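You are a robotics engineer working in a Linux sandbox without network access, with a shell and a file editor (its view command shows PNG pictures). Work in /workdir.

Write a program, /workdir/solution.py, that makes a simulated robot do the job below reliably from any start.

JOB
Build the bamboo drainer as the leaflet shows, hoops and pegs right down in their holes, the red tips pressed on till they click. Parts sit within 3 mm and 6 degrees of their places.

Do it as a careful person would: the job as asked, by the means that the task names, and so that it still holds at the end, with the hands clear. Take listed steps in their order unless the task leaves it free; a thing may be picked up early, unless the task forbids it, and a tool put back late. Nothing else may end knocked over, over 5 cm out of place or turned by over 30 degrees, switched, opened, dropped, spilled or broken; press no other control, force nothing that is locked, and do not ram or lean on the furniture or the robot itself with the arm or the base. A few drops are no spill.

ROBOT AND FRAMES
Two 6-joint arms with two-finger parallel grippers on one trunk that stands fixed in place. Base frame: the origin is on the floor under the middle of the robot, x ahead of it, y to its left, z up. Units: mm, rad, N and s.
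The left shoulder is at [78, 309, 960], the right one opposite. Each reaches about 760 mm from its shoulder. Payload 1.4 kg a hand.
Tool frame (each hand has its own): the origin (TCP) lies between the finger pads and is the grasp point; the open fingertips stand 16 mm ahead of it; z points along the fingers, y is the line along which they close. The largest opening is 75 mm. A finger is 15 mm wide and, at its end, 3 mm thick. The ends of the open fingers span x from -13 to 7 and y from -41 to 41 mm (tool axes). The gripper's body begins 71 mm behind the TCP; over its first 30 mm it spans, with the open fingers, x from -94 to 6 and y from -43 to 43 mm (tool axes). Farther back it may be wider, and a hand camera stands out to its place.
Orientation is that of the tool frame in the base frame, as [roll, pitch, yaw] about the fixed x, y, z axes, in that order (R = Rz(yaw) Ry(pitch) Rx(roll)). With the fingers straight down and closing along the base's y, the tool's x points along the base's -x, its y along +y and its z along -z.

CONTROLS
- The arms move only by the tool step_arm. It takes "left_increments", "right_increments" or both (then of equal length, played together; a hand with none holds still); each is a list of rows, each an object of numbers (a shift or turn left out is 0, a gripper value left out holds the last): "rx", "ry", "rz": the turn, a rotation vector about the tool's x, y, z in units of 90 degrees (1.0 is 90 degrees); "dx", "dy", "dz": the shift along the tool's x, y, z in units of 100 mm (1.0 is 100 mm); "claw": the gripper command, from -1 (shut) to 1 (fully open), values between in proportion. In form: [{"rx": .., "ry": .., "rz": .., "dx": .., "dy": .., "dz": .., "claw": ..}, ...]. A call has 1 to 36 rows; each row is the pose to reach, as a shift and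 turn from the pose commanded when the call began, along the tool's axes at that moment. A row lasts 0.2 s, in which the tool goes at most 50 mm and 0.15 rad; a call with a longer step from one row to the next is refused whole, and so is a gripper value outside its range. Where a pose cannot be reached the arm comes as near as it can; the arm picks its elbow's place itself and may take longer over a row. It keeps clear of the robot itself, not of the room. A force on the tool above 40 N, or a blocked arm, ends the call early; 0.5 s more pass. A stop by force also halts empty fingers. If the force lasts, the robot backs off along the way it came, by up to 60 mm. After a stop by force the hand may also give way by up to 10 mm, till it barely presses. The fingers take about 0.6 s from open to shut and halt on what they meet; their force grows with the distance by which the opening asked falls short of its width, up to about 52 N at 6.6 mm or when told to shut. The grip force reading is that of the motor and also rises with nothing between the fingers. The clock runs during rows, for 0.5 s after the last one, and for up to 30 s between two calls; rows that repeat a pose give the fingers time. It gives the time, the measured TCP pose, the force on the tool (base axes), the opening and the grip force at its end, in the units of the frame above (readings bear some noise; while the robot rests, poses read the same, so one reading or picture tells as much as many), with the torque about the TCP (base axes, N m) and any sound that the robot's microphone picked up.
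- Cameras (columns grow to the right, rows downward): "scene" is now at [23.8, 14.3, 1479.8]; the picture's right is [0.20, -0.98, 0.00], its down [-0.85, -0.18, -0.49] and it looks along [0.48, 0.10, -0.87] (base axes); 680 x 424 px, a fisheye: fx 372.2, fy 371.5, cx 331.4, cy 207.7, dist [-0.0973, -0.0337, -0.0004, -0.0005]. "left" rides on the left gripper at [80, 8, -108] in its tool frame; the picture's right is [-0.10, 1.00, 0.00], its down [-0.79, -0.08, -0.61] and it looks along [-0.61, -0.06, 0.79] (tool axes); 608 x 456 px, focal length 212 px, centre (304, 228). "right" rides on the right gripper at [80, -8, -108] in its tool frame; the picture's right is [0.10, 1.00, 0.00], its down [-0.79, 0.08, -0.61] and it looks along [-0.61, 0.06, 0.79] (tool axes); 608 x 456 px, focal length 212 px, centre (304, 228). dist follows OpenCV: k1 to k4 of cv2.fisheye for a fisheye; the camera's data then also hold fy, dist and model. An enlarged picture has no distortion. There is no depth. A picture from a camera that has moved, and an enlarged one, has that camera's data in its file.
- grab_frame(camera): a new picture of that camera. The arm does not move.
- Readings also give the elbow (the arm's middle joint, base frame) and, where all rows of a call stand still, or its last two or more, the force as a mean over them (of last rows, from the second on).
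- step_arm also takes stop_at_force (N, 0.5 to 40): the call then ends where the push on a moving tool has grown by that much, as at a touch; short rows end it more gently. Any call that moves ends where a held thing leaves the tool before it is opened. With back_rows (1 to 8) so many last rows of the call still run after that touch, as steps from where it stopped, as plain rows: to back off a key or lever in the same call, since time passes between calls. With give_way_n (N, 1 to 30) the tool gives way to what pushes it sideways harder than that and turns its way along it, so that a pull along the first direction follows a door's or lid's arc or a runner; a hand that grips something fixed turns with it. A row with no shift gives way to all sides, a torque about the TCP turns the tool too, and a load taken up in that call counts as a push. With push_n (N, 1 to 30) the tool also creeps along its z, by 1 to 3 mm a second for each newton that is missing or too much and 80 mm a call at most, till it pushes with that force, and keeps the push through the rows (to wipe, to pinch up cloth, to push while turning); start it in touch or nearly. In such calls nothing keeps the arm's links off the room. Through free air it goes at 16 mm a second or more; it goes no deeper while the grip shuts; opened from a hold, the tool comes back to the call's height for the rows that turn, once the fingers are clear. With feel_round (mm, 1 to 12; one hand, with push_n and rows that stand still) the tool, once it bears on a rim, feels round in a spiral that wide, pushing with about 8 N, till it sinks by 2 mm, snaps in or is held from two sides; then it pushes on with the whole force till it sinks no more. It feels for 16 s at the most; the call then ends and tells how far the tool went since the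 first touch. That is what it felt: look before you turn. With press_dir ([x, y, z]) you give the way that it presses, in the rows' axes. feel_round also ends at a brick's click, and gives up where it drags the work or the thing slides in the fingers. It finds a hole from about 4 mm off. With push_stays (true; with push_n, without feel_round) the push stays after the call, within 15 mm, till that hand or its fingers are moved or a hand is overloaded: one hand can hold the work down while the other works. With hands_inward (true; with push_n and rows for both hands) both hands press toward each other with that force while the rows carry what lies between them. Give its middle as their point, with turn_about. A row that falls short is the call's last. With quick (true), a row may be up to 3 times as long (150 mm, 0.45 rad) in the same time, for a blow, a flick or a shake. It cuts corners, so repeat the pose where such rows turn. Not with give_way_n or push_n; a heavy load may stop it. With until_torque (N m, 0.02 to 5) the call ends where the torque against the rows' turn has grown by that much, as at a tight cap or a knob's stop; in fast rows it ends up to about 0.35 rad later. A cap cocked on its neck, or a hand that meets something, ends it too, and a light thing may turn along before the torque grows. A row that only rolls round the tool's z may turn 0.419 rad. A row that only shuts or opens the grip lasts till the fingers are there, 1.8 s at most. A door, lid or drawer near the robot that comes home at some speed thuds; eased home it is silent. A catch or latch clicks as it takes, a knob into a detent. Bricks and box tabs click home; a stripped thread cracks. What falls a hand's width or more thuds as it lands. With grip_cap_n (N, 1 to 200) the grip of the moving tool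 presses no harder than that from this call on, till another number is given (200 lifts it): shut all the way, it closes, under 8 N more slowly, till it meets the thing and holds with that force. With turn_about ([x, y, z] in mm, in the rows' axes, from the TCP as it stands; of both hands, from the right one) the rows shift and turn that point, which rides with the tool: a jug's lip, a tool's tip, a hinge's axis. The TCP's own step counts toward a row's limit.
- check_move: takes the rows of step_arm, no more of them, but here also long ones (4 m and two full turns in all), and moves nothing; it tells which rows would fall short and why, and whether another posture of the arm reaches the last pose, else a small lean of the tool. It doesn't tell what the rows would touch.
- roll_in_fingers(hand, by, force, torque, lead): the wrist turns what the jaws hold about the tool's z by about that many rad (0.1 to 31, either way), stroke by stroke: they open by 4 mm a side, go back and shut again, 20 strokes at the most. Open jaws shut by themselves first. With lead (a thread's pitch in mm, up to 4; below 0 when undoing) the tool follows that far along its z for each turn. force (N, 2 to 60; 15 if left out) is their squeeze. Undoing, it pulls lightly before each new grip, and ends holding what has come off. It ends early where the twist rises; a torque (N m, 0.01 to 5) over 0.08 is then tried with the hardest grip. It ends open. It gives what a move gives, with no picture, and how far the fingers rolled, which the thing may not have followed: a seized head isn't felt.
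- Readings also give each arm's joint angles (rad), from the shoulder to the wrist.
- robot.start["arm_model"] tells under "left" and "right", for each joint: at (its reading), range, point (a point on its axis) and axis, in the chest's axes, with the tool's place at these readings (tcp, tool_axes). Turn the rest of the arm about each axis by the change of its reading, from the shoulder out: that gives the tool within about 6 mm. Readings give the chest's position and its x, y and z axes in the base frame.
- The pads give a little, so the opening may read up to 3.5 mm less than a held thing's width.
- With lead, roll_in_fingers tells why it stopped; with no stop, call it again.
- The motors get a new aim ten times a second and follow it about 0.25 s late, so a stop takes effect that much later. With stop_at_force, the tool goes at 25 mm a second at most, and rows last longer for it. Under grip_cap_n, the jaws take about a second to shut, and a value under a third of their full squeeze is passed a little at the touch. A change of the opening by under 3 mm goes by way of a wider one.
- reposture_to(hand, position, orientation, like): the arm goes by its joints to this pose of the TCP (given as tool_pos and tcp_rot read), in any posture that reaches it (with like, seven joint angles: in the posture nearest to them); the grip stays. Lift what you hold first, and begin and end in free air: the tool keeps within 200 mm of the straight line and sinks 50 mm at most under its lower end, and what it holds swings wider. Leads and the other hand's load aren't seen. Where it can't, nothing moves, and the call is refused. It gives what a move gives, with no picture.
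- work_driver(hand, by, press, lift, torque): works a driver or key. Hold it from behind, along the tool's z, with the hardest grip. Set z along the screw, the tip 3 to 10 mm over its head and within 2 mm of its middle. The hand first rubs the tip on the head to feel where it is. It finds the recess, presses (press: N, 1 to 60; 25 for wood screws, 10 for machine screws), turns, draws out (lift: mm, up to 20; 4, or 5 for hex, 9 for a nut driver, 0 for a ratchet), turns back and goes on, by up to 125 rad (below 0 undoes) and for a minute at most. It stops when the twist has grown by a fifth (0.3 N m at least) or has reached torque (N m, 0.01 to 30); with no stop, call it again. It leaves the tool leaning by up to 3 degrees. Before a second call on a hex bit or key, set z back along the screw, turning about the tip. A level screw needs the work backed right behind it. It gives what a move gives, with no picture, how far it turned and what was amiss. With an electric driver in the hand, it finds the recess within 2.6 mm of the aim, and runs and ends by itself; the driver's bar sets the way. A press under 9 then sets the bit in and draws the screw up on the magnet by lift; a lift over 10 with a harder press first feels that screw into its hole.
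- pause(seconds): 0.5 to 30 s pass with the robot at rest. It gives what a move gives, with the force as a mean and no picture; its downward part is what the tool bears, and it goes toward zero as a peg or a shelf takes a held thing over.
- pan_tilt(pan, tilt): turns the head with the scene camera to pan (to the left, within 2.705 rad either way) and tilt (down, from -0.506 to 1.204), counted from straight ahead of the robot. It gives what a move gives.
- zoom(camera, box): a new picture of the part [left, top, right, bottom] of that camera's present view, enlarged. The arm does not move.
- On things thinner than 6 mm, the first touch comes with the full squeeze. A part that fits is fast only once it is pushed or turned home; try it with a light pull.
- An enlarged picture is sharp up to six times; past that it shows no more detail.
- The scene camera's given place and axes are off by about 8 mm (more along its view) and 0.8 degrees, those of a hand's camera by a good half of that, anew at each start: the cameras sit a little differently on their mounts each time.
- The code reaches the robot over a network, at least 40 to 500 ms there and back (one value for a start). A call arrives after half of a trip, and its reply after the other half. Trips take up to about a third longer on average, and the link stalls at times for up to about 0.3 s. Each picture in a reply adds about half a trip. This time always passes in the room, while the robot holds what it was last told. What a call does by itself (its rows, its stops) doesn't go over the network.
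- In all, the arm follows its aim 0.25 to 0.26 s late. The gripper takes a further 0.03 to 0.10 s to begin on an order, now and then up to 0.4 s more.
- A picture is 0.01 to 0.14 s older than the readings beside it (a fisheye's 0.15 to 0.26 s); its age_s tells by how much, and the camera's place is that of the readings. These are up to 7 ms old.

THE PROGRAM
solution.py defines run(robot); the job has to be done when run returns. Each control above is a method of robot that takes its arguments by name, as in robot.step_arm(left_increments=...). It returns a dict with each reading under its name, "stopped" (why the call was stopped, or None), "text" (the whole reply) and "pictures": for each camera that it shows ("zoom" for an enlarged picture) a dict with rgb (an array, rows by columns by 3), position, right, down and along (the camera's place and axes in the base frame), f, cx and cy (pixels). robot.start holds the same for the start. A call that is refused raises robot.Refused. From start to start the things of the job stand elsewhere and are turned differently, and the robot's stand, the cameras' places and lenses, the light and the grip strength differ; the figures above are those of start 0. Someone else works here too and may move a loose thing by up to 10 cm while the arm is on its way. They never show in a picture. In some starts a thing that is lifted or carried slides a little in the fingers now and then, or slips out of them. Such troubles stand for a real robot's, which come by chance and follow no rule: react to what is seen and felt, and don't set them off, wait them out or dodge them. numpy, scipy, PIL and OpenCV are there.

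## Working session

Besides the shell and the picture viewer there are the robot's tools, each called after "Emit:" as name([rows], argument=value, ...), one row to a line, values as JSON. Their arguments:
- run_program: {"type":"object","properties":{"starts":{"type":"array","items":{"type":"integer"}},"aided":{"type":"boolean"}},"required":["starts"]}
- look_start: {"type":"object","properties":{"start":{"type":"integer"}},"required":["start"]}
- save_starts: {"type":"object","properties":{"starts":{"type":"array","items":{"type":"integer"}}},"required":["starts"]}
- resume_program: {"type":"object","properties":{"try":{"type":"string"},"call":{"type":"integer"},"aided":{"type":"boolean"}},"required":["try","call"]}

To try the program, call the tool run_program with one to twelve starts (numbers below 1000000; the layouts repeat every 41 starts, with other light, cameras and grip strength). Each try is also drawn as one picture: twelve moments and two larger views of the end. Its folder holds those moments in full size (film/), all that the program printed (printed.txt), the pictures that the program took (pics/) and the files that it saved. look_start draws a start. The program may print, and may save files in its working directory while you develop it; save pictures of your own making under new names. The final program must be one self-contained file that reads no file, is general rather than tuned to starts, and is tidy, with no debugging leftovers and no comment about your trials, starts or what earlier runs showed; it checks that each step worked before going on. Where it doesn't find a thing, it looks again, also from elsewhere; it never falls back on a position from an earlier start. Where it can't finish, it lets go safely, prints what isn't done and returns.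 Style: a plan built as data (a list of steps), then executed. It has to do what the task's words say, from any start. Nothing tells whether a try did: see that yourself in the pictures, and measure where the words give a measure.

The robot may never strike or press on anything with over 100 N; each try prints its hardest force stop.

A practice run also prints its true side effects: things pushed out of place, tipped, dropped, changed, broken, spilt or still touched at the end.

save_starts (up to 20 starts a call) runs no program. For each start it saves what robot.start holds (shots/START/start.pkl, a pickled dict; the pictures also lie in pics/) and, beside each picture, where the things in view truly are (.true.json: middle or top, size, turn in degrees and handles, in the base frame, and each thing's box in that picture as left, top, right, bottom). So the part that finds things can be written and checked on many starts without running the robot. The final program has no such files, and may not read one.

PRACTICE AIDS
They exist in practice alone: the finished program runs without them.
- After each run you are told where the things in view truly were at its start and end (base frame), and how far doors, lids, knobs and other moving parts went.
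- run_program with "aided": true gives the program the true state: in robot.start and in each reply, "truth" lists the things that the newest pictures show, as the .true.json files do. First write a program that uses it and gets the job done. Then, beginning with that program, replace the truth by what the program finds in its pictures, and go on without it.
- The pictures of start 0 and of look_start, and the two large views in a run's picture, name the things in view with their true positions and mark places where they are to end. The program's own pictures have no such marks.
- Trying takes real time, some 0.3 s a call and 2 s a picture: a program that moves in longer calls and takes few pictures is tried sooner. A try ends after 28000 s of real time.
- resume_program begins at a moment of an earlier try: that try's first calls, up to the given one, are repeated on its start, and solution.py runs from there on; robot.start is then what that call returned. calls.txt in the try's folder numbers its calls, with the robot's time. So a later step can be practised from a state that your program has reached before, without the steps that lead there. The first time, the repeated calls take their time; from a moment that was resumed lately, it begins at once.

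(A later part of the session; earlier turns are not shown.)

```bash
cd /workdir/dev; cat head.py core.py solids.py vision.py
```

```text
from collections import namedtuple
from copy import copy
from dataclasses import dataclass

import cv2
import numpy as np
from scipy.optimize import least_squares
from scipy.spatial import ConvexHull
from scipy.spatial.transform import Rotation

UP = np.array([0.0, 0.0, 1.0])


# ---------------------------------------------------------------- geometry

def unit(v):
    v = np.asarray(v, float)
    return v / np.maximum(np.linalg.norm(v, axis=-1, keepdims=True), 1e-12)


def rot(vector):
    return Rotation.from_rotvec(np.reshape(vector, (-1, 3))).as_matrix().reshape(np.shape(vector) + (3,))


def rotvec(R):
    return Rotation.from_matrix(R).as_rotvec()


def rot_about(axis, angle):
    return rot(np.multiply.outer(angle, np.eye(3)['xyz'.index(axis)]))


def frame(R=None, p=(0.0, 0.0, 0.0)):
    R = np.eye(3) if R is None else np.asarray(R)
    p = np.asarray(p, float)
    T = np.zeros(np.broadcast_shapes(R.shape[:-2], p.shape[:-1]) + (4, 4))
    T[..., :3, :3], T[..., :3, 3], T[..., 3, 3] = R, p, 1.0
    return T


def upright(p, yaw=0.0):
    return frame(rot_about('z', yaw), p)


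def inv(T):
    Rt = np.swapaxes(T[..., :3, :3], -1, -2)
    return frame(Rt, -(Rt @ T[..., :3, 3:])[..., 0])


def carry(T, points):
    """Points given in the frame T, in the frame that T is given in."""
    points = np.asarray(points, float)
    shift = T[..., None, :3, 3] if points.ndim > 1 else T[..., :3, 3]
    return points @ np.swapaxes(T[..., :3, :3], -1, -2) + shift


def shifted(T, d):
    return frame(T[..., :3, :3], T[..., :3, 3] + d)


def nudged(T, x):
    """T shifted by x[:3] and turned about its origin by x[3:], in the outer axes."""
    x = np.asarray(x, float)
    return frame(rot(x[..., 3:]) @ T[..., :3, :3], T[..., :3, 3] + x[..., :3])


def gap(A, B):
    """The nudge that takes A to B."""
    return np.r_[B[:3, 3] - A[:3, 3], rotvec(B[:3, :3] @ A[:3, :3].T)]


def yaw_of(T):
    return np.arctan2(T[1, 0], T[0, 0])


def wrap(angle, period=2 * np.pi):
    return (angle + period / 2) % period - period / 2


# ---------------------------------------------------------------- kinematics

SHOULDER_OUT, UPPER_ARM, FOREARM, WRIST_LINK = 20.0, 264.0, (245.0, 60.0), 74.0
WRIST_TO_TCP = np.array([44.0, 0.0, 166.3])
FINGERS_DOWN = np.diag([-1.0, 1.0, -1.0])
LEAST_BEND = 0.15


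class Chain:
    """One arm's kinematics.  Angles: swing, shoulder, elbow, wrist pitch, wrist yaw, roll,
    all zero with the upper arm upright and the fingers straight down."""

    def __init__(self, model, chest):
        keep = [0, 1, 3, 4, 5, 6]
        side = np.sign(model['axis'][0][2])
        self.root = np.array([*model['point'][0][:2], 0.0]) + chest
        sign = np.array([side, 1, 1, 1, -side, side])
        zero = np.array([0, 0, 1, 1, 1, 0]) * np.pi / 2
        ends = (np.array(model['range'])[keep] - zero[:, None]) * sign[:, None]
        self.low, self.high = ends.min(1), ends.max(1)
        self.low[2] = LEAST_BEND - np.arctan2(*FOREARM)

    def links(self, q):
        """The frames after each joint, and the tool's."""
        q = np.asarray(q, float)
        offsets = (self.root, (SHOULDER_OUT, 0, 0), (0, 0, UPPER_ARM), (FOREARM[0], 0, FOREARM[1]),
                   (0, 0, -WRIST_LINK), (0, 0, 0))
        signs = (1, 1, 1, 1, 1, -1)
        frames, T = [], np.eye(4)
        for i, axis in enumerate('zyyyxz'):
            T = T @ frame(rot_about(axis, signs[i] * q[..., i]), offsets[i])
            frames.append(T)
        return frames + [T @ frame(FINGERS_DOWN, FINGERS_DOWN @ WRIST_TO_TCP)]

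    def forward(self, q):
        return self.links(q)[-1]

    def inverse(self, T):
        """Joint angles for tool poses; the elbow is NaN where the arm is too short."""
        R = T[..., :3, :3]
        wrist = T[..., :3, 3] - R @ WRIST_TO_TCP - self.root
        swing = np.arctan2(wrist[..., 1], wrist[..., 0])
        M = rot_about('z', -swing) @ R @ FINGERS_DOWN
        pitch = np.arctan2(M[..., 0, 2], M[..., 2, 2])
        yaw = -np.arcsin(np.clip(M[..., 1, 2], -1, 1))
        roll = -np.arctan2(M[..., 1, 0], M[..., 1, 1])
        out = np.hypot(wrist[..., 0], wrist[..., 1]) + WRIST_LINK * np.sin(pitch) - SHOULDER_OUT
        rise = wrist[..., 2] + WRIST_LINK * np.cos(pitch)
        fore = np.hypot(*FOREARM)
        cosine = (out ** 2 + rise ** 2 - UPPER_ARM ** 2 - fore ** 2) / (2 * UPPER_ARM * fore)
        bend = np.where(np.abs(cosine) < 1, np.arccos(np.clip(cosine, -1, 1)), np.nan)
        shoulder = np.arctan2(out, rise) - np.arctan2(fore * np.sin(bend), UPPER_ARM + fore * np.cos(bend))
        elbow = bend - np.arctan2(*FOREARM)
        return np.stack([swing, shoulder, elbow, pitch - shoulder - elbow, yaw, roll], -1)

    def margin(self, q):
        """How far the angles are from the joints' ends (rad); negative when out of reach."""
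        spare = np.minimum(q - self.low, self.high - q).min(-1)
        stretch = 4 * (np.cos(LEAST_BEND / 2) - np.cos((q[..., 2] + np.arctan2(*FOREARM)) / 2))
        return np.nan_to_num(np.minimum(spare, stretch), nan=-1.0)


def aimed(p, heading, lean, roll=0.0):
    """A tool pose whose fingers lean from straight down toward heading, rolled about that line."""
    return frame(rot_about('z', heading) @ rot_about('x', roll) @ rot_about('y', np.pi - lean), p)


# ---------------------------------------------------------------- solids

def span(low, high, start, pace):
    """The stretch of t over which start + t * pace lies between low and high."""
    pace = np.where(np.abs(pace) < 1e-9, 1e-9, pace)
    a, b = (low - start) / pace, (high - start) / pace
    return np.minimum(a, b), np.maximum(a, b)


def spaced(length, step):
    count = max(1, int(round(length / step)))
    return (np.arange(count) + 0.5) / count


class Rod:
    """A round rod or tube from a to b; rims names the ends ('a', 'b') that show an edge."""

    def __init__(self, a, b, radius, bore=0.0, rims='', radius_b=None):
        a, b = np.asarray(a, float), np.asarray(b, float)
        z = unit(b - a)
        x = unit(np.cross([0.3, 0.9, 0.1], z))
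        self.T = frame(np.array([x, np.cross(z, x), z]).T, a)
        self.length, self.bore, self.rims = np.linalg.norm(b - a), bore, rims
        self.radii = (radius, radius if radius_b is None else radius_b)
        self.middle, self.reach = (a + b) / 2, np.hypot(self.length / 2, max(self.radii))

    def distance(self, p):
        out = np.hypot(p[..., 0], p[..., 1])
        out = np.maximum(out - max(self.radii), self.bore - out if self.bore else -np.inf)
        along = np.abs(p[..., 2] - self.length / 2) - self.length / 2
        return np.hypot(np.maximum(out, 0), np.maximum(along, 0)) + np.minimum(np.maximum(out, along), 0)

    def balls(self):
        """Balls (x, y, z, radius) that stand in for it."""
        radius = max(self.radii)
        if self.bore:
            angle, z = np.meshgrid(2 * np.pi * spaced(2 * np.pi * radius, 8), np.linspace(0, self.length, 6))
            return np.stack([radius * np.cos(angle), radius * np.sin(angle), z, 0 * z + 1], -1).reshape(-1, 4)
        inset = min(0.6 * radius, self.length / 2)
        z = np.linspace(inset, self.length - inset, 1 + int(np.ceil((self.length - 2 * inset) / max(radius, 6))))
        return np.c_[0 * z, 0 * z, z, 0 * z + radius]

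    def hides(self, eye, p, skin):
        d = p - eye

        def within(radius):
            a, b = (d[:, :2] ** 2).sum(1) + 1e-12, d[:, :2] @ eye[:2]
            root = np.sqrt(np.maximum(b * b - a * (eye[:2] @ eye[:2] - radius ** 2), 0))
            return (-b - root) / a, (-b + root) / a

        first, last = span(skin, self.length - skin, eye[2], d[:, 2])
        enter, leave = within(min(self.radii) - skin)
        first, last = np.maximum(np.maximum(first, enter), 0), np.minimum(np.minimum(last, leave), 1)
        if not self.bore:
            return first < last
        enter, leave = within(self.bore + skin)
        return (first < last) & ((first < enter) | (last > leave))

    def edges(self, eye, step):
        """Points and tangents of its outline and rims as seen from the eye."""
        points, tangents = [], []
        t = spaced(self.length, step)
        radius = self.radii[0] + t * (self.radii[1] - self.radii[0])
        slope = (self.radii[1] - self.radii[0]) / self.length
        away = np.hypot(eye[0], eye[1])
        for side in (-1, 1):
            cosine = np.clip((self.radii[0] + slope * eye[2]) / max(away, 1e-6), -1, 1)
            if abs(cosine) < 0.95 and self.length > 0.1:
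                angle = np.arctan2(eye[1], eye[0]) + side * np.arccos(cosine)
                out = np.array([np.cos(angle), np.sin(angle), 0.0])
                points.append(radius[:, None] * out + np.outer(t * self.length, UP))
                tangents.append(np.tile(unit(UP + slope * out), (len(t), 1)))
        for end in self.rims:
            for r in filter(None, (self.radii[end == 'b'], self.bore)):
                angle = 2 * np.pi * spaced(max(2 * np.pi * r, 12 * step), step)
                c, s = np.cos(angle), np.sin(angle)
                points.append(np.c_[r * c, r * s, np.full_like(c, self.length * (end == 'b'))])
                tangents.append(np.c_[-s, c, 0 * c])
        return np.vstack(points + [np.zeros((0, 3))]), np.vstack(tangents + [np.zeros((0, 3))])


class Block:
    """The convex hull of some corners; lines are the pairs of points between which it shows edges."""

    def __init__(self, corners, lines=()):
        self.corners = corners = np.asarray(corners, float)
        self.T = np.eye(4)
        self.faces = np.unique(ConvexHull(corners).equations.round(6), axis=0)
        self.lines = np.asarray(lines, float)
        self.middle = (corners.min(0) + corners.max(0)) / 2
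        self.reach = np.linalg.norm(corners - self.middle, axis=1).max()

    def distance(self, p):
        return (p @ self.faces[:, :3].T + self.faces[:, 3]).max(-1)

    def balls(self):
        points = np.vstack([self.corners, self.edges(None, 8.0)[0]])
        return np.c_[points, np.zeros(len(points))]

    def hides(self, eye, p, skin):
        first, last = span(-1e7, -skin, self.faces[:, :3] @ eye + self.faces[:, 3], (p - eye) @ self.faces[:, :3].T)
        return np.maximum(first.max(1), 0) < np.minimum(last.min(1), 1)

    def edges(self, eye, step):
        points, tangents = [np.zeros((0, 3))], [np.zeros((0, 3))]
        for a, b in self.lines:
            t = spaced(np.linalg.norm(b - a), step)
            points.append(a + np.outer(t, b - a))
            tangents.append(np.tile(unit(b - a), (len(t), 1)))
        return np.vstack(points), np.vstack(tangents)


def box(xs, ys, zs, shown='top'):
    """A box; shown is 'top' for the edges of its top face, 'all' or None."""
    corners = np.array([[x, y, z] for x in xs for y in ys for z in zs], float)
    lines = [(a, b) for i, a in enumerate(corners) for b in corners[:i] if (a != b).sum() == 1
             and (shown == 'all' or shown == 'top' and a[2] == b[2] == zs[1])]
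    return Block(corners, lines)


def placed(solids, T):
    """The solids of a frame T, in the frame that T is given in."""
    solids = [copy(solid) for solid in solids]
    for solid in solids:
        solid.T, solid.middle = T @ solid.T, carry(T, solid.middle)
    return solids


class Body:
    """Solids that keep together, at a pose."""

    def __init__(self, solids, T):
        self.solids, self.T = solids, T

    def at(self, T):
        return Body(self.solids, T)

    def balls(self):
        found = [(self.T @ solid.T, solid.balls()) for solid in self.solids]
        return np.vstack([np.c_[carry(T, balls[:, :3]), balls[:, 3]] for T, balls in found])

    def edges(self, eye, step):
        points, tangents = [], []
        for solid in self.solids:
            T = self.T @ solid.T
            p, t = solid.edges(carry(inv(T), eye), step)
            points.append(carry(T, p))
            tangents.append(t @ T[:3, :3].T)
        return np.vstack(points), np.vstack(tangents)


def hidden(bodies, eye, points, skin=0.15):
    """Which points the bodies hide from the eye."""
    out = np.zeros(len(points), bool)
    rays = unit(points - eye)
    for body in bodies:
        for solid in body.solids:
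            middle = carry(body.T, solid.middle) - eye
            near = np.flatnonzero(~out & (middle @ middle - np.maximum(rays @ middle, 0) ** 2 < solid.reach ** 2))
            if len(near):
                back = inv(body.T @ solid.T)
                out[near] = solid.hides(carry(back, eye), carry(back, points[near]), skin)
    return out


def clearance(solids, poses, balls, enough=20.0):
    """For each pose of the solids, their least distance to the balls, up to enough."""
    points = carry(inv(poses), balls[:, :3])
    best = np.full(points.shape[:2], enough)
    for solid in solids:
        near = ((points - solid.middle) ** 2).sum(-1) < (solid.reach + enough + balls[:, 3]) ** 2
        distance = solid.distance(carry(inv(solid.T), points[near])) - balls[np.nonzero(near)[1], 3]
        best[near] = np.minimum(best[near], distance)
    return best.min(1)


def lowest(solids, poses):
    """For each pose of the solids, the height of their lowest point."""
    balls = Body(solids, np.eye(4)).balls()
    return (carry(poses, balls[:, :3])[..., 2] - balls[:, 3]).min(-1)


# ---------------------------------------------------------------- pictures

FAINT_EDGE = 0.015     # change of brightness per pixel, as a share, that counts as half an edge
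EDGE_SAMPLES = 40      # how many edge points count as independent
MOST_ZOOM = 5.5


class View:
    """An enlarged picture and the pose of the camera that took it."""

    def __init__(self, picture, T):
        self.rgb, self.T = picture['rgb'], T
        self.f, self.centre = picture['f'], np.array([picture['cx'], picture['cy']])
        self.size = np.array(self.rgb.shape[1::-1])
        r, g, b = cv2.split(cv2.GaussianBlur(self.rgb.astype(np.float32), (0, 0), 0.7))
        self.tones = np.dstack([(r + g + b) / 3, r - g, g - b])

    def project(self, points, T=None):
        c = carry(inv(self.T if T is None else T), points)
        return c[..., :2] / np.maximum(c[..., 2:], 1e-3) * self.f + self.centre

    def on_level(self, pixels, z):
        """Where the pixels' rays meet the level z."""
        rays = np.c_[(pixels - self.centre) / self.f, np.ones(len(pixels))] @ self.T[:3, :3].T
        return self.T[:3, 3] + rays * (z - self.T[2, 3]) / np.minimum(rays[:, 2:], -1e-6)

    def inside(self, pixels, border=0):
        return ((pixels > border) & (pixels < self.size - border)).all(-1)

    def outline(self, body, others=(), apart=7.0):
        """The body's edge points that show in the picture: points, pixels and picture normals."""
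        eye = self.T[:3, 3]
        points, tangents = body.edges(eye, apart * np.linalg.norm(body.T[:3, 3] - eye) / self.f)
        pixels = self.project(points)
        keep = self.inside(pixels, 5) & (np.abs((unit(points - eye) * tangents).sum(1)) < 0.985)
        keep[keep] = ~hidden([body, *others], eye, points[keep])
        points, pixels = points[keep], pixels[keep]
        along = unit(self.project(points + 0.05 * tangents[keep]) - pixels)
        return points, pixels, along[:, ::-1] * [1, -1]

    def covered(self, bodies):
        """A mask of the pixels that the bodies' rods take up."""
        mask = np.zeros(self.rgb.shape[:2], np.uint8)
        for body in bodies:
            for solid in body.solids:
                pixels = self.project(Body([solid], body.T).edges(self.T[:3, 3], 3.0)[0])
                if solid.reach < 100 and len(pixels):
                    cv2.fillConvexPoly(mask, cv2.convexHull(pixels.astype(np.int32)), 1)
        return cv2.dilate(mask, np.ones((5, 5), np.uint8)) > 0

    def crossings(self, pixels, normals, reach):
        """The edges that cross each normal within reach: offsets (px) and weights, n by k."""
        offsets = np.arange(-reach - 3, reach + 4, dtype=np.float32)
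        line = pixels[:, None] + offsets[:, None] * normals[:, None] - 0.5
        tones = 0.0
        for aside in (-3.0, -1.5, 0.0, 1.5, 3.0):
            spot = (line + aside * normals[:, None, ::-1] * [1, -1]).astype(np.float32)
            tones = tones + cv2.remap(self.tones, spot, None, cv2.INTER_LINEAR, borderMode=cv2.BORDER_REPLICATE) / 5
        slope = np.linalg.norm(tones[:, 2:] - tones[:, :-2], axis=2) / 2
        before, here, after = slope[:, :-2], slope[:, 1:-1], slope[:, 2:]
        peak = (here > before) & (here >= after)
        weight = peak * here ** 2 / (here ** 2 + (FAINT_EDGE * (tones[:, 2:-2, 0] + 12.0)) ** 2)
        place = offsets[2:-2] + 0.5 * (after - before) / np.maximum(2 * here - before - after, 1e-9) * peak
        best = np.argsort(-weight, axis=1)[:, :2 + reach // 4]
        return np.take_along_axis(place, best, 1), np.take_along_axis(weight, best, 1)

    def leverage(self, points, normals, pivot):
        """How far each edge point moves along its normal (px) for a nudge about the pivot."""
        c = carry(inv(self.T), points)
        pull = np.c_[normals, -(normals * c[:, :2]).sum(1) / c[:, 2]] * self.f / c[:, 2:] @ self.T[:3, :3].T
        return np.c_[pull, np.cross(points - pivot, pull)]


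def told_pose(picture):
    u, _, v = np.linalg.svd(np.array([picture['right'], picture['down'], picture['along']]).T)
    return frame(u @ v, picture['position'])


def enlarged(robot, camera, pixels, whole, shape):
    """A picture of the part of the camera's view that holds the pixels; shape is its size at no zoom."""
    whole, shape = np.array(whole, float), np.array(shape, float)
    low, high = np.clip(pixels.min(0), 0, whole), np.clip(pixels.max(0), 0, whole)
    size = shape * np.clip(((high - low) / shape).max(), 1 / MOST_ZOOM, (whole / shape).min())
    corner = np.clip((low + high - size) / 2, 0, whole - size)
    return robot.zoom(camera=camera, box=[int(round(v)) for v in (*corner, *(corner + size))])['pictures']['zoom']


def doubt(shift, turn):
    """The likely nudges of a pose, as columns: so many mm along and degrees about its axes."""
    return np.diag(np.r_[np.broadcast_to(shift, 3), np.radians(np.broadcast_to(turn, 3))])


def joined(*doubts):
    u, s, _ = np.linalg.svd(np.hstack(doubts))
    return u * s


Fit = namedtuple('Fit', 'T support count spread')


def align(view, body, others, likely, pivot=(0, 0, 0), tries=150):
    """The pose near the body's at which its edges lie best on those in the picture.

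    likely: the likely nudges about the pivot, both in the body's frame; others may hide it.  Gives the
    pose, the share of edge points that lie on an edge, their number, and the nudges that are still likely."""
    axes = np.kron(np.eye(2), body.T[:3, :3])
    centre = frame(None, carry(body.T, pivot))
    state, chance = np.zeros(6), np.random.default_rng(0)

    def posed():
        return nudged(centre, axes @ likely @ state) @ inv(centre) @ body.T

    for scale, count in ((1.0, tries), (0.25, tries // 5), (0.0, 0), (0.0, 0)):
        points, pixels, normals = view.outline(body.at(posed()), others)
        if len(points) < 8:
            return Fit(body.T, 0.0, len(points), likely)
        J = view.leverage(points, normals, carry(posed(), pivot)) @ axes @ likely
        typical = np.percentile(np.linalg.norm(J, axis=1), 80) * scale
        offsets, weights = view.crossings(pixels, normals, int(np.clip(3 * typical + 4, 4, 70)))
        steps = np.vstack([np.zeros(6), chance.normal(size=(count, 6)) * scale * 1.2])
        worth = min(1.0, EDGE_SAMPLES / len(J))
        for width in np.geomspace(max(typical / 3, 1.5), 1.2, 8):
            merit = weights * np.exp(-0.5 * ((offsets - (steps @ J.T)[..., None]) / width) ** 2)
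            targets, merit = offsets[np.arange(len(J)), merit.argmax(2)], merit.max(2)
            rating = worth * merit.sum(1) - 0.25 * ((state + steps) ** 2).sum(1)
            firmness = 2 * worth * merit / width ** 2
            H = (firmness[:, None] * J.T) @ J + np.eye(6)
            steps = np.linalg.solve(H, ((firmness * targets) @ J - state)[..., None])[..., 0]
            best = np.argsort(-rating)[:max(1, int(len(steps) * 0.7))]
            steps = steps[best]
        state = state + steps[0]
    return Fit(posed(), merit[best[0]].mean(), len(J), likely @ np.linalg.cholesky(np.linalg.inv(H[best[0]])))


def dark_spots(view):
    """The middles and areas (px) of small dark spots on bright wood."""
    red = view.rgb[:, :, 0].astype(np.float32)
    ground = cv2.morphologyEx(red, cv2.MORPH_CLOSE, np.ones((51, 51), np.uint8))
    count, labels, stats, _ = cv2.connectedComponentsWithStats((red < 0.6 * ground).astype(np.uint8))
    spots = []
    for i, (x, y, w, h, area) in enumerate(stats):
        if area < 8 or max(w, h) > 50 or min(x, y) < 5 or x + w > view.size[0] - 5 or y + h > view.size[1] - 5:
            continue
        patch = np.s_[y - 5:y + h + 5, x - 5:x + w + 5]
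        away = cv2.distanceTransform((labels[patch] != i).astype(np.uint8), cv2.DIST_L2, 3)
        wood = view.rgb[patch][(away > 2.5) & (away <= 5)].astype(float)
        r, g, b = np.median(wood, 0)
        if r > 1.15 * b and g > 0.55 * r and wood[:, 0].std() < 0.1 * r and red[patch][away == 0].min() < 0.7 * r:
            share = np.clip((1 - red[patch] / r) * 2 - 0.3, 0, 1) * (away <= 2.5)
            rows, columns = np.indices(share.shape)
            spots.append([(columns * share).sum() / share.sum() + x - 4.5,
                          (rows * share).sum() / share.sum() + y - 4.5, share.sum()])
    return np.array(spots).reshape(-1, 3)
```

```bash
cd /workdir/dev; cat parts.py hand.py planner.py
```

```text
# ---------------------------------------------------------------- the drainer's parts

@dataclass(eq=False)
class Kind:
    """A kind of thing.  A part's frame lies in the middle of its lower end, a board's in that of its top face."""
    name: str
    solids: list
    tint: str                # its colour, and
    probes: list             # points at which that shows from above
    turns: int               # in how many ways it can be turned and still be the same
    height: float = 0.0
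    width: float = 0.0       # between the fingers
    grips: tuple = ()        # heights at which it can be held
    in_fingers: float = 3.0  # how far ahead of the TCP it is held
    squeeze: float = 200.0   # N
    travel: float = 0.0      # how deep it goes into its place
    push: tuple = (0, 6)     # the least and the most with which it is pressed home (N)
    feet: tuple = ((0, 0, 0),)
    slots: tuple = ()        # the parts that come in it: kind, x, y, z


def upright_rod(bottom, top, radius, x=0.0, y=0.0, **more):
    return Rod([x, y, bottom], [x, y, top], radius, **more)


ROUND = 36
BOARD_THICKNESS, PACKING_THICKNESS = 25.0, 20.0
NUB_LENGTH, TENON_LENGTH, LEG_LENGTH, CUP_FLOOR, HALF_SPAN = 8.0, 16.0, 18.0, 2.5, 45.0

# On the base, whose ring lies toward +x.
HOOP_ROWS = (-138.15, -106.15, -74.15, -42.15)
LONG_PEG_HOLES = ((4.65, 52.15), (71.65, 52.15))
SHORT_PEG_HOLES = ((4.65, -47.85), (71.65, -47.85))
RING_MIDDLE, RING_HEIGHT = (123.5, 2.2), 12.0
HOLES = np.array([(x, side * HALF_SPAN, 0.0) for x in HOOP_ROWS for side in (1, -1)]
                 + [(x, y, 0.0) for x, y in LONG_PEG_HOLES + SHORT_PEG_HOLES])
BOARD = box((-163.5, 163.5), (-84.0, 84.0), (-BOARD_THICKNESS, 0.0))
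RING = upright_rod(0.0, RING_HEIGHT, 33.4, *RING_MIDDLE, bore=30.1, rims='ab')
MOUTHS = [upright_rod(-0.01, 0.0, radius, x, y, rims='b') for (x, y, _), radius in zip(HOLES, [2.9] * 8 + [4.9] * 4)]


def hoop(name, height):
    bar, corner = height - 3.0, 14.0
    bend = np.linspace(0, np.pi / 2, 5)
    half = [(HALF_SPAN, 2.5)] + list(zip(HALF_SPAN - corner * (1 - np.cos(bend)), bar - corner * (1 - np.sin(bend))))
    line = [(0, y, z) for y, z in half] + [(0, -y, z) for y, z in half[::-1]]
    solids = [Rod(a, b, 2.95) for a, b in zip(line, line[1:])]
    solids += [upright_rod(0.0, 2.5, 1.7, y=y, radius_b=2.95, rims='a') for y in (HALF_SPAN, -HALF_SPAN)]
    return Kind(name, solids, 'grey', [(0, y, bar) for y in (-20, 20)], 2, height, width=6.0, grips=(bar,),
                in_fingers=0.0, travel=LEG_LENGTH, push=(6, 18), feet=((0, HALF_SPAN, 0), (0, -HALF_SPAN, 0)))


def peg(name, height):
    shoulder = height - NUB_LENGTH
    solids = [upright_rod(0.0, 2.5, 3.6, radius_b=4.9, rims='a'), upright_rod(2.5, TENON_LENGTH, 4.9),
              upright_rod(TENON_LENGTH, shoulder, 6.85, rims='ab'), upright_rod(shoulder, height - 2, 3.9),
              upright_rod(height - 2, height, 3.9, radius_b=3.05, rims='b')]
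    return Kind(name, solids, 'bamboo', [(0, 0, 35), (0, 0, shoulder - 12)], ROUND, height, width=14.0,
                grips=(shoulder - 14, shoulder - 30), travel=TENON_LENGTH, push=(6, 18))


TALL_HOOP, LOW_HOOP = hoop('tall hoop', 115.3), hoop('low hoop', 79.7)
LONG_PEG, SHORT_PEG = peg('long peg', 133.0), peg('short peg', 93.0)
CUP = Kind('cup', [upright_rod(0.0, 90.0, 29.0, bore=26.6, rims='ab'), upright_rod(0.0, CUP_FLOOR, 4.0)],
           'red', [(15, 0, 88), (-15, 0, 88), (0, 15, 88), (0, -15, 88)], ROUND, 90.0, width=58.0, grips=(78.0,),
           in_fingers=0.0, squeeze=20.0, travel=RING_HEIGHT)
DIVIDER = Kind('divider', [box((-25, 25), (-1.15, 1.15), (0, 80), 'all'), box((-1.15, 1.15), (-25, 25), (0, 80), 'all'),
                           upright_rod(80.0, 108.5, 6.9, rims='ab')],
               'grey', [(0, 0, z) for z in (60, 80, 100)], 4, 110.0, width=14.0, grips=(103.0,),
               in_fingers=5.0, travel=CUP.height - CUP_FLOOR)
TIP = Kind('red tip', [upright_rod(0.0, 16.0, 8.75, rims='a'), upright_rod(16.0, 19.5, 8.75, radius_b=7.5, rims='b')],
           'red', [(0, 0, 6), (3, 3, 16), (-3, -3, 16)], ROUND, 19.5, width=17.5, grips=(15.0,),
           in_fingers=7.0, travel=NUB_LENGTH, push=(9, 27))
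BASE = Kind('base', [BOARD, RING] + MOUTHS, 'red',
            [(RING_MIDDLE[0] + x, RING_MIDDLE[1] + y, 10) for x, y in ((32, 0), (-32, 0), (0, 32), (0, -32))], 1)
PACKINGS = [
    Kind('hoop packing', [box((-94.5, 94.5), (-129.5, 129.5), (-PACKING_THICKNESS, 0.0))], 'grey', [], 1,
         slots=[(kind, x, -60, -17) for kind, x in zip((LOW_HOOP, TALL_HOOP) * 2, (-66, -22, 22, 66))]),
    Kind('peg packing', [box((-74.5, 74.5), (-129.5, 129.5), (-PACKING_THICKNESS, 0.0))], 'grey', [], 1,
         slots=[(kind, x, y, -16) for kind, y in ((LONG_PEG, 85), (SHORT_PEG, 20)) for x in (-35, 35)]),
]
LOOSE_PARTS = [CUP, DIVIDER, TIP, TIP, TIP, TIP]


# ---------------------------------------------------------------- the plan

# number: the leaflet's step; spot: where the part's lower end comes to lie, in the base's frame;
# host: the kind of part that it goes into or onto.
Step = namedtuple('Step', 'number kind spot host')
LEAFLET = (
    [Step(2, TALL_HOOP, (x, 0.0, -LEG_LENGTH), None) for x in HOOP_ROWS[:2]]
    + [Step(3, LOW_HOOP, (x, 0.0, -LEG_LENGTH), None) for x in HOOP_ROWS[2:]]
    + [Step(4, CUP, (*RING_MIDDLE, 0.0), None), Step(5, DIVIDER, (*RING_MIDDLE, CUP_FLOOR), CUP)]
    + [Step(6, LONG_PEG, (x, y, -TENON_LENGTH), None) for x, y in LONG_PEG_HOLES]
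    + [Step(7, SHORT_PEG, (x, y, -TENON_LENGTH), None) for x, y in SHORT_PEG_HOLES]
    + [Step(8, TIP, (x, y, kind.height - TENON_LENGTH - NUB_LENGTH), kind)
       for kind, holes in ((LONG_PEG, LONG_PEG_HOLES), (SHORT_PEG, SHORT_PEG_HOLES)) for x, y in holes])


# ---------------------------------------------------------------- the hand's shape (tool frame)

FULL_OPENING, FINGER_END = 75.0, 16.0
FINGER_SECTIONS = ((FINGER_END, -6.5, 3.0), (-10.0, -30.0, 6.0), (-71.0, -100.0, 24.0))  # z, back edge, thickness
FINGER_FRONT = 6.5
PALM = [box((-97, 6), (-43, 43), (-101, -71), None), Rod([-44, 0, -101], [-44, 0, -150], 31.0),
        box((-97, -60), (-20, 20), (-150, -101), None), Rod([-79, 0, -166], [-9, 0, -166], 34.0),
        Rod([-44, 0, -150], [-44, 0, -260], 42.0), box((-15, 80), (-14, 14), (-128, -114), None)]


def fingers(narrow, wide=None):
    """The room that the fingers take up between two openings."""
    wide = narrow if wide is None else wide
    return [Block([(x, side * y, z) for z, back, thickness in sections for x in (back, FINGER_FRONT)
                   for y in (narrow / 2, wide / 2 + thickness)])
            for side in (-1, 1) for sections in (FINGER_SECTIONS[:2], FINGER_SECTIONS[1:])]


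def camera_housing(mount):
    return Block(carry(mount, box((-13, 13), (-13, 13), (-26, 0)).corners))


# ---------------------------------------------------------------- choosing grasps

BACK_OFF = 30.0      # how far the open hand stands back along its fingers before and after a grasp
FINGER_ROOM = 9.0    # between each open finger and the part
HEADROOM = 18.0      # between what travels and the highest thing on the table
LEAST_MARGIN, LEAST_CLEARANCE, USUAL_ROOM_COST = 0.05, 2.5, 0.9
HAND_VIEW = np.array([304.0, 228.0]) / 212.0


def grips(kind):
    """The tool poses, in the part's frame, at which it can be held: by heading, then by manner."""
    is_hoop = len(kind.feet) > 1
    headings = np.radians([90, 270] if is_hoop else np.arange(0, 360, 10))
    rolls = np.radians(np.arange(-55, 56, 5) if is_hoop else [0])
    heading, lean, roll, height = np.meshgrid(headings, np.radians(np.arange(-10, 66, 5)), rolls, kind.grips,
                                              indexing='ij')
    poses = aimed(height[..., None] * UP, heading, lean, roll) @ frame(None, -kind.in_fingers * UP)
    return poses.reshape(len(headings), -1, 4, 4)


def backed(T, distance=BACK_OFF):
    return T @ frame(None, -np.multiply.outer(distance, UP))


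def opening_for(kind):
    return min(FULL_OPENING, kind.width + 2 * FINGER_ROOM)


def column(model, T, pivot, rise, step=12.0):
    """Tool poses from T straight up; where the arm needs it they lean back about the pivot."""
    heights = np.linspace(0, rise, 2 + int(rise / step))
    across = unit(np.cross(T[:3, 3] - model.root, UP))
    tilts = nudged(frame(None, pivot), np.outer(np.radians(np.arange(0, 31)), np.r_[0, 0, 0, across]))
    poses = shifted(tilts @ frame(None, -pivot) @ T, heights[:, None, None] * UP)
    good = model.margin(model.inverse(poses)) > LEAST_MARGIN
    least = np.maximum.accumulate(np.where(good.any(1), good.argmax(1), good.shape[1] - 1))
    return poses[np.arange(len(heights)), least]


class Site:
    """Where a part is taken or put: rates tool poses by reach, room and what the hand's camera sees."""

    def __init__(self, model, kind, T, depth, obstacles, floor):
        self.model, self.kind, self.T, self.depth, self.obstacles, self.floor = model, kind, T, depth, obstacles, floor
        self.balls = np.vstack([body.balls() for body in obstacles])
        self.ceiling = max((self.balls[:, 2] + self.balls[:, 3]).max(), T[2, 3] + kind.height) + HEADROOM
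        self.balls = self.balls[np.linalg.norm(self.balls[:, :2] - T[:2, 3], axis=1) < 300]
        self.mouths = carry(T, kind.feet) + depth * UP

    def loaded_way(self, tool):
        """Tool poses from the part's seat up to where it clears everything."""
        return column(self.model, tool, self.T[:3, 3], max(self.ceiling - self.T[2, 3], self.depth + 30.0) + 8.0)

    def empty_way(self, tool):
        """Tool poses from the grasp, back along the fingers and up to where the hand clears everything."""
        start = backed(tool)
        rise = max(self.ceiling - lowest(self.model.shell + fingers(FULL_OPENING), start), 20.0)
        return np.concatenate([backed(tool, np.array([0.0, 0.33, 0.67]) * BACK_OFF),
                               column(self.model, start, start[:3, 3], rise)])

    def rough_cost(self, tools):
        """A first rating of many poses; room_cost adds to it."""
        clear = shifted(tools, (self.depth + 12.0) * UP)
        margin = self.model.margin(self.model.inverse(np.stack([tools, clear, backed(tools)]))).min(0)
        cost = np.where(margin > LEAST_MARGIN, 0.1 / np.maximum(margin, LEAST_MARGIN), np.inf)
        cost += (np.arccos(np.clip(-tools[..., 2, 2], -1, 1)) / 0.8) ** 2
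        for rise, weight in ((0.0, 12.0), (25.0, 4.0)):
            seen = carry(inv(shifted(clear, rise * UP) @ self.model.mount), self.mouths)
            aside = (np.abs(seen[..., :2]) / np.maximum(seen[..., 2:], 1.0) / HAND_VIEW).max(-1)
            cost += weight * np.clip(aside - 0.75, 0, 0.5).mean(-1)
        return cost

    def room_cost(self, tool, is_place):
        kind, shell = self.kind, self.model.shell
        loaded, empty = self.loaded_way(tool), self.empty_way(tool)
        if self.model.margin(self.model.inverse(np.concatenate([loaded, empty]))).min() < LEAST_MARGIN:
            return np.inf
        shut, wide = fingers(kind.width), fingers(opening_for(kind))
        carried = loaded @ inv(tool) @ self.T
        room = min(clearance(shell + shut, loaded, self.balls).min(), clearance(shell + wide, empty, self.balls).min(),
                   clearance(fingers(kind.width, opening_for(kind)), tool[None], self.balls).min(),
                   clearance(shell, tool[None], Body(kind.solids, self.T).balls()).min(),
                   lowest(shell, tool) - self.floor - 5.0,
                   *clearance(kind.solids, carried[carried[:, 2, 3] > self.T[2, 3] + self.depth + 20.0], self.balls))
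        if room < LEAST_CLEARANCE or lowest(wide, tool) < self.floor + 1.5:
            return np.inf
        over = shifted(tool, (self.depth + 8.0) * UP) if is_place else backed(tool)
        eye = carry(over, self.model.mount[:3, 3])
        watched = np.vstack([self.mouths + rise * UP + [x, y, 0] for rise in (1, 12) for x, y in
                             ((0, 0), (5, 0), (-5, 0), (0, 5), (0, -5))])
        others = [body for body in self.obstacles if np.linalg.norm(body.T[:2, 3] - self.T[:2, 3]) > 10.0]
        unseen = hidden(others + [Body(shut if is_place else wide, over)], eye, watched).mean()
        return 12.0 / room + (6.0 if is_place else 1.5) * unseen - USUAL_ROOM_COST


def cheapest_grasp(kind, picks, place):
    """The best way from one of the sites picks to the site place: index of the site, both tool poses."""
    G = grips(kind)
    headings, manners = G.shape[:2]
    G = G.reshape(kind.turns, headings // kind.turns * manners, 4, 4)
    sites = [place] + picks
    tools = np.array([site.T @ G for site in sites])
    cost = np.array([site.rough_cost(poses) for site, poses in zip(sites, tools)])
    examined = np.zeros(cost.shape, bool)
    while True:
        total = cost[0].min(0) + cost[1:].min((0, 1))
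        manner = total.argmin()
        if not np.isfinite(total[manner]):
            return None
        site, turn = np.unravel_index(cost[1:, :, manner].argmin(), cost[1:].shape[:2])
        ends = [(0, cost[0, :, manner].argmin(), manner), (site + 1, turn, manner)]
        waiting = [end for end in ends if not examined[end]]
        if not waiting:
            return site, tools[ends[1]], tools[ends[0]], total[manner]
        cost[waiting[0]] += sites[waiting[0][0]].room_cost(tools[waiting[0]], waiting[0][0] == 0)
        examined[waiting[0]] = True


def cheapest_placing(place, grip):
    """The best tool pose at the site for a part that is already held so; None if there is none."""
    tools = place.T @ upright([0, 0, 0], 2 * np.pi * np.arange(place.kind.turns) / place.kind.turns) @ grip
    cost = [rough + place.room_cost(tool, True) if np.isfinite(rough) else rough
            for tool, rough in zip(tools, place.rough_cost(tools))]
    return tools[np.argmin(cost)] if np.isfinite(min(cost)) else None
```

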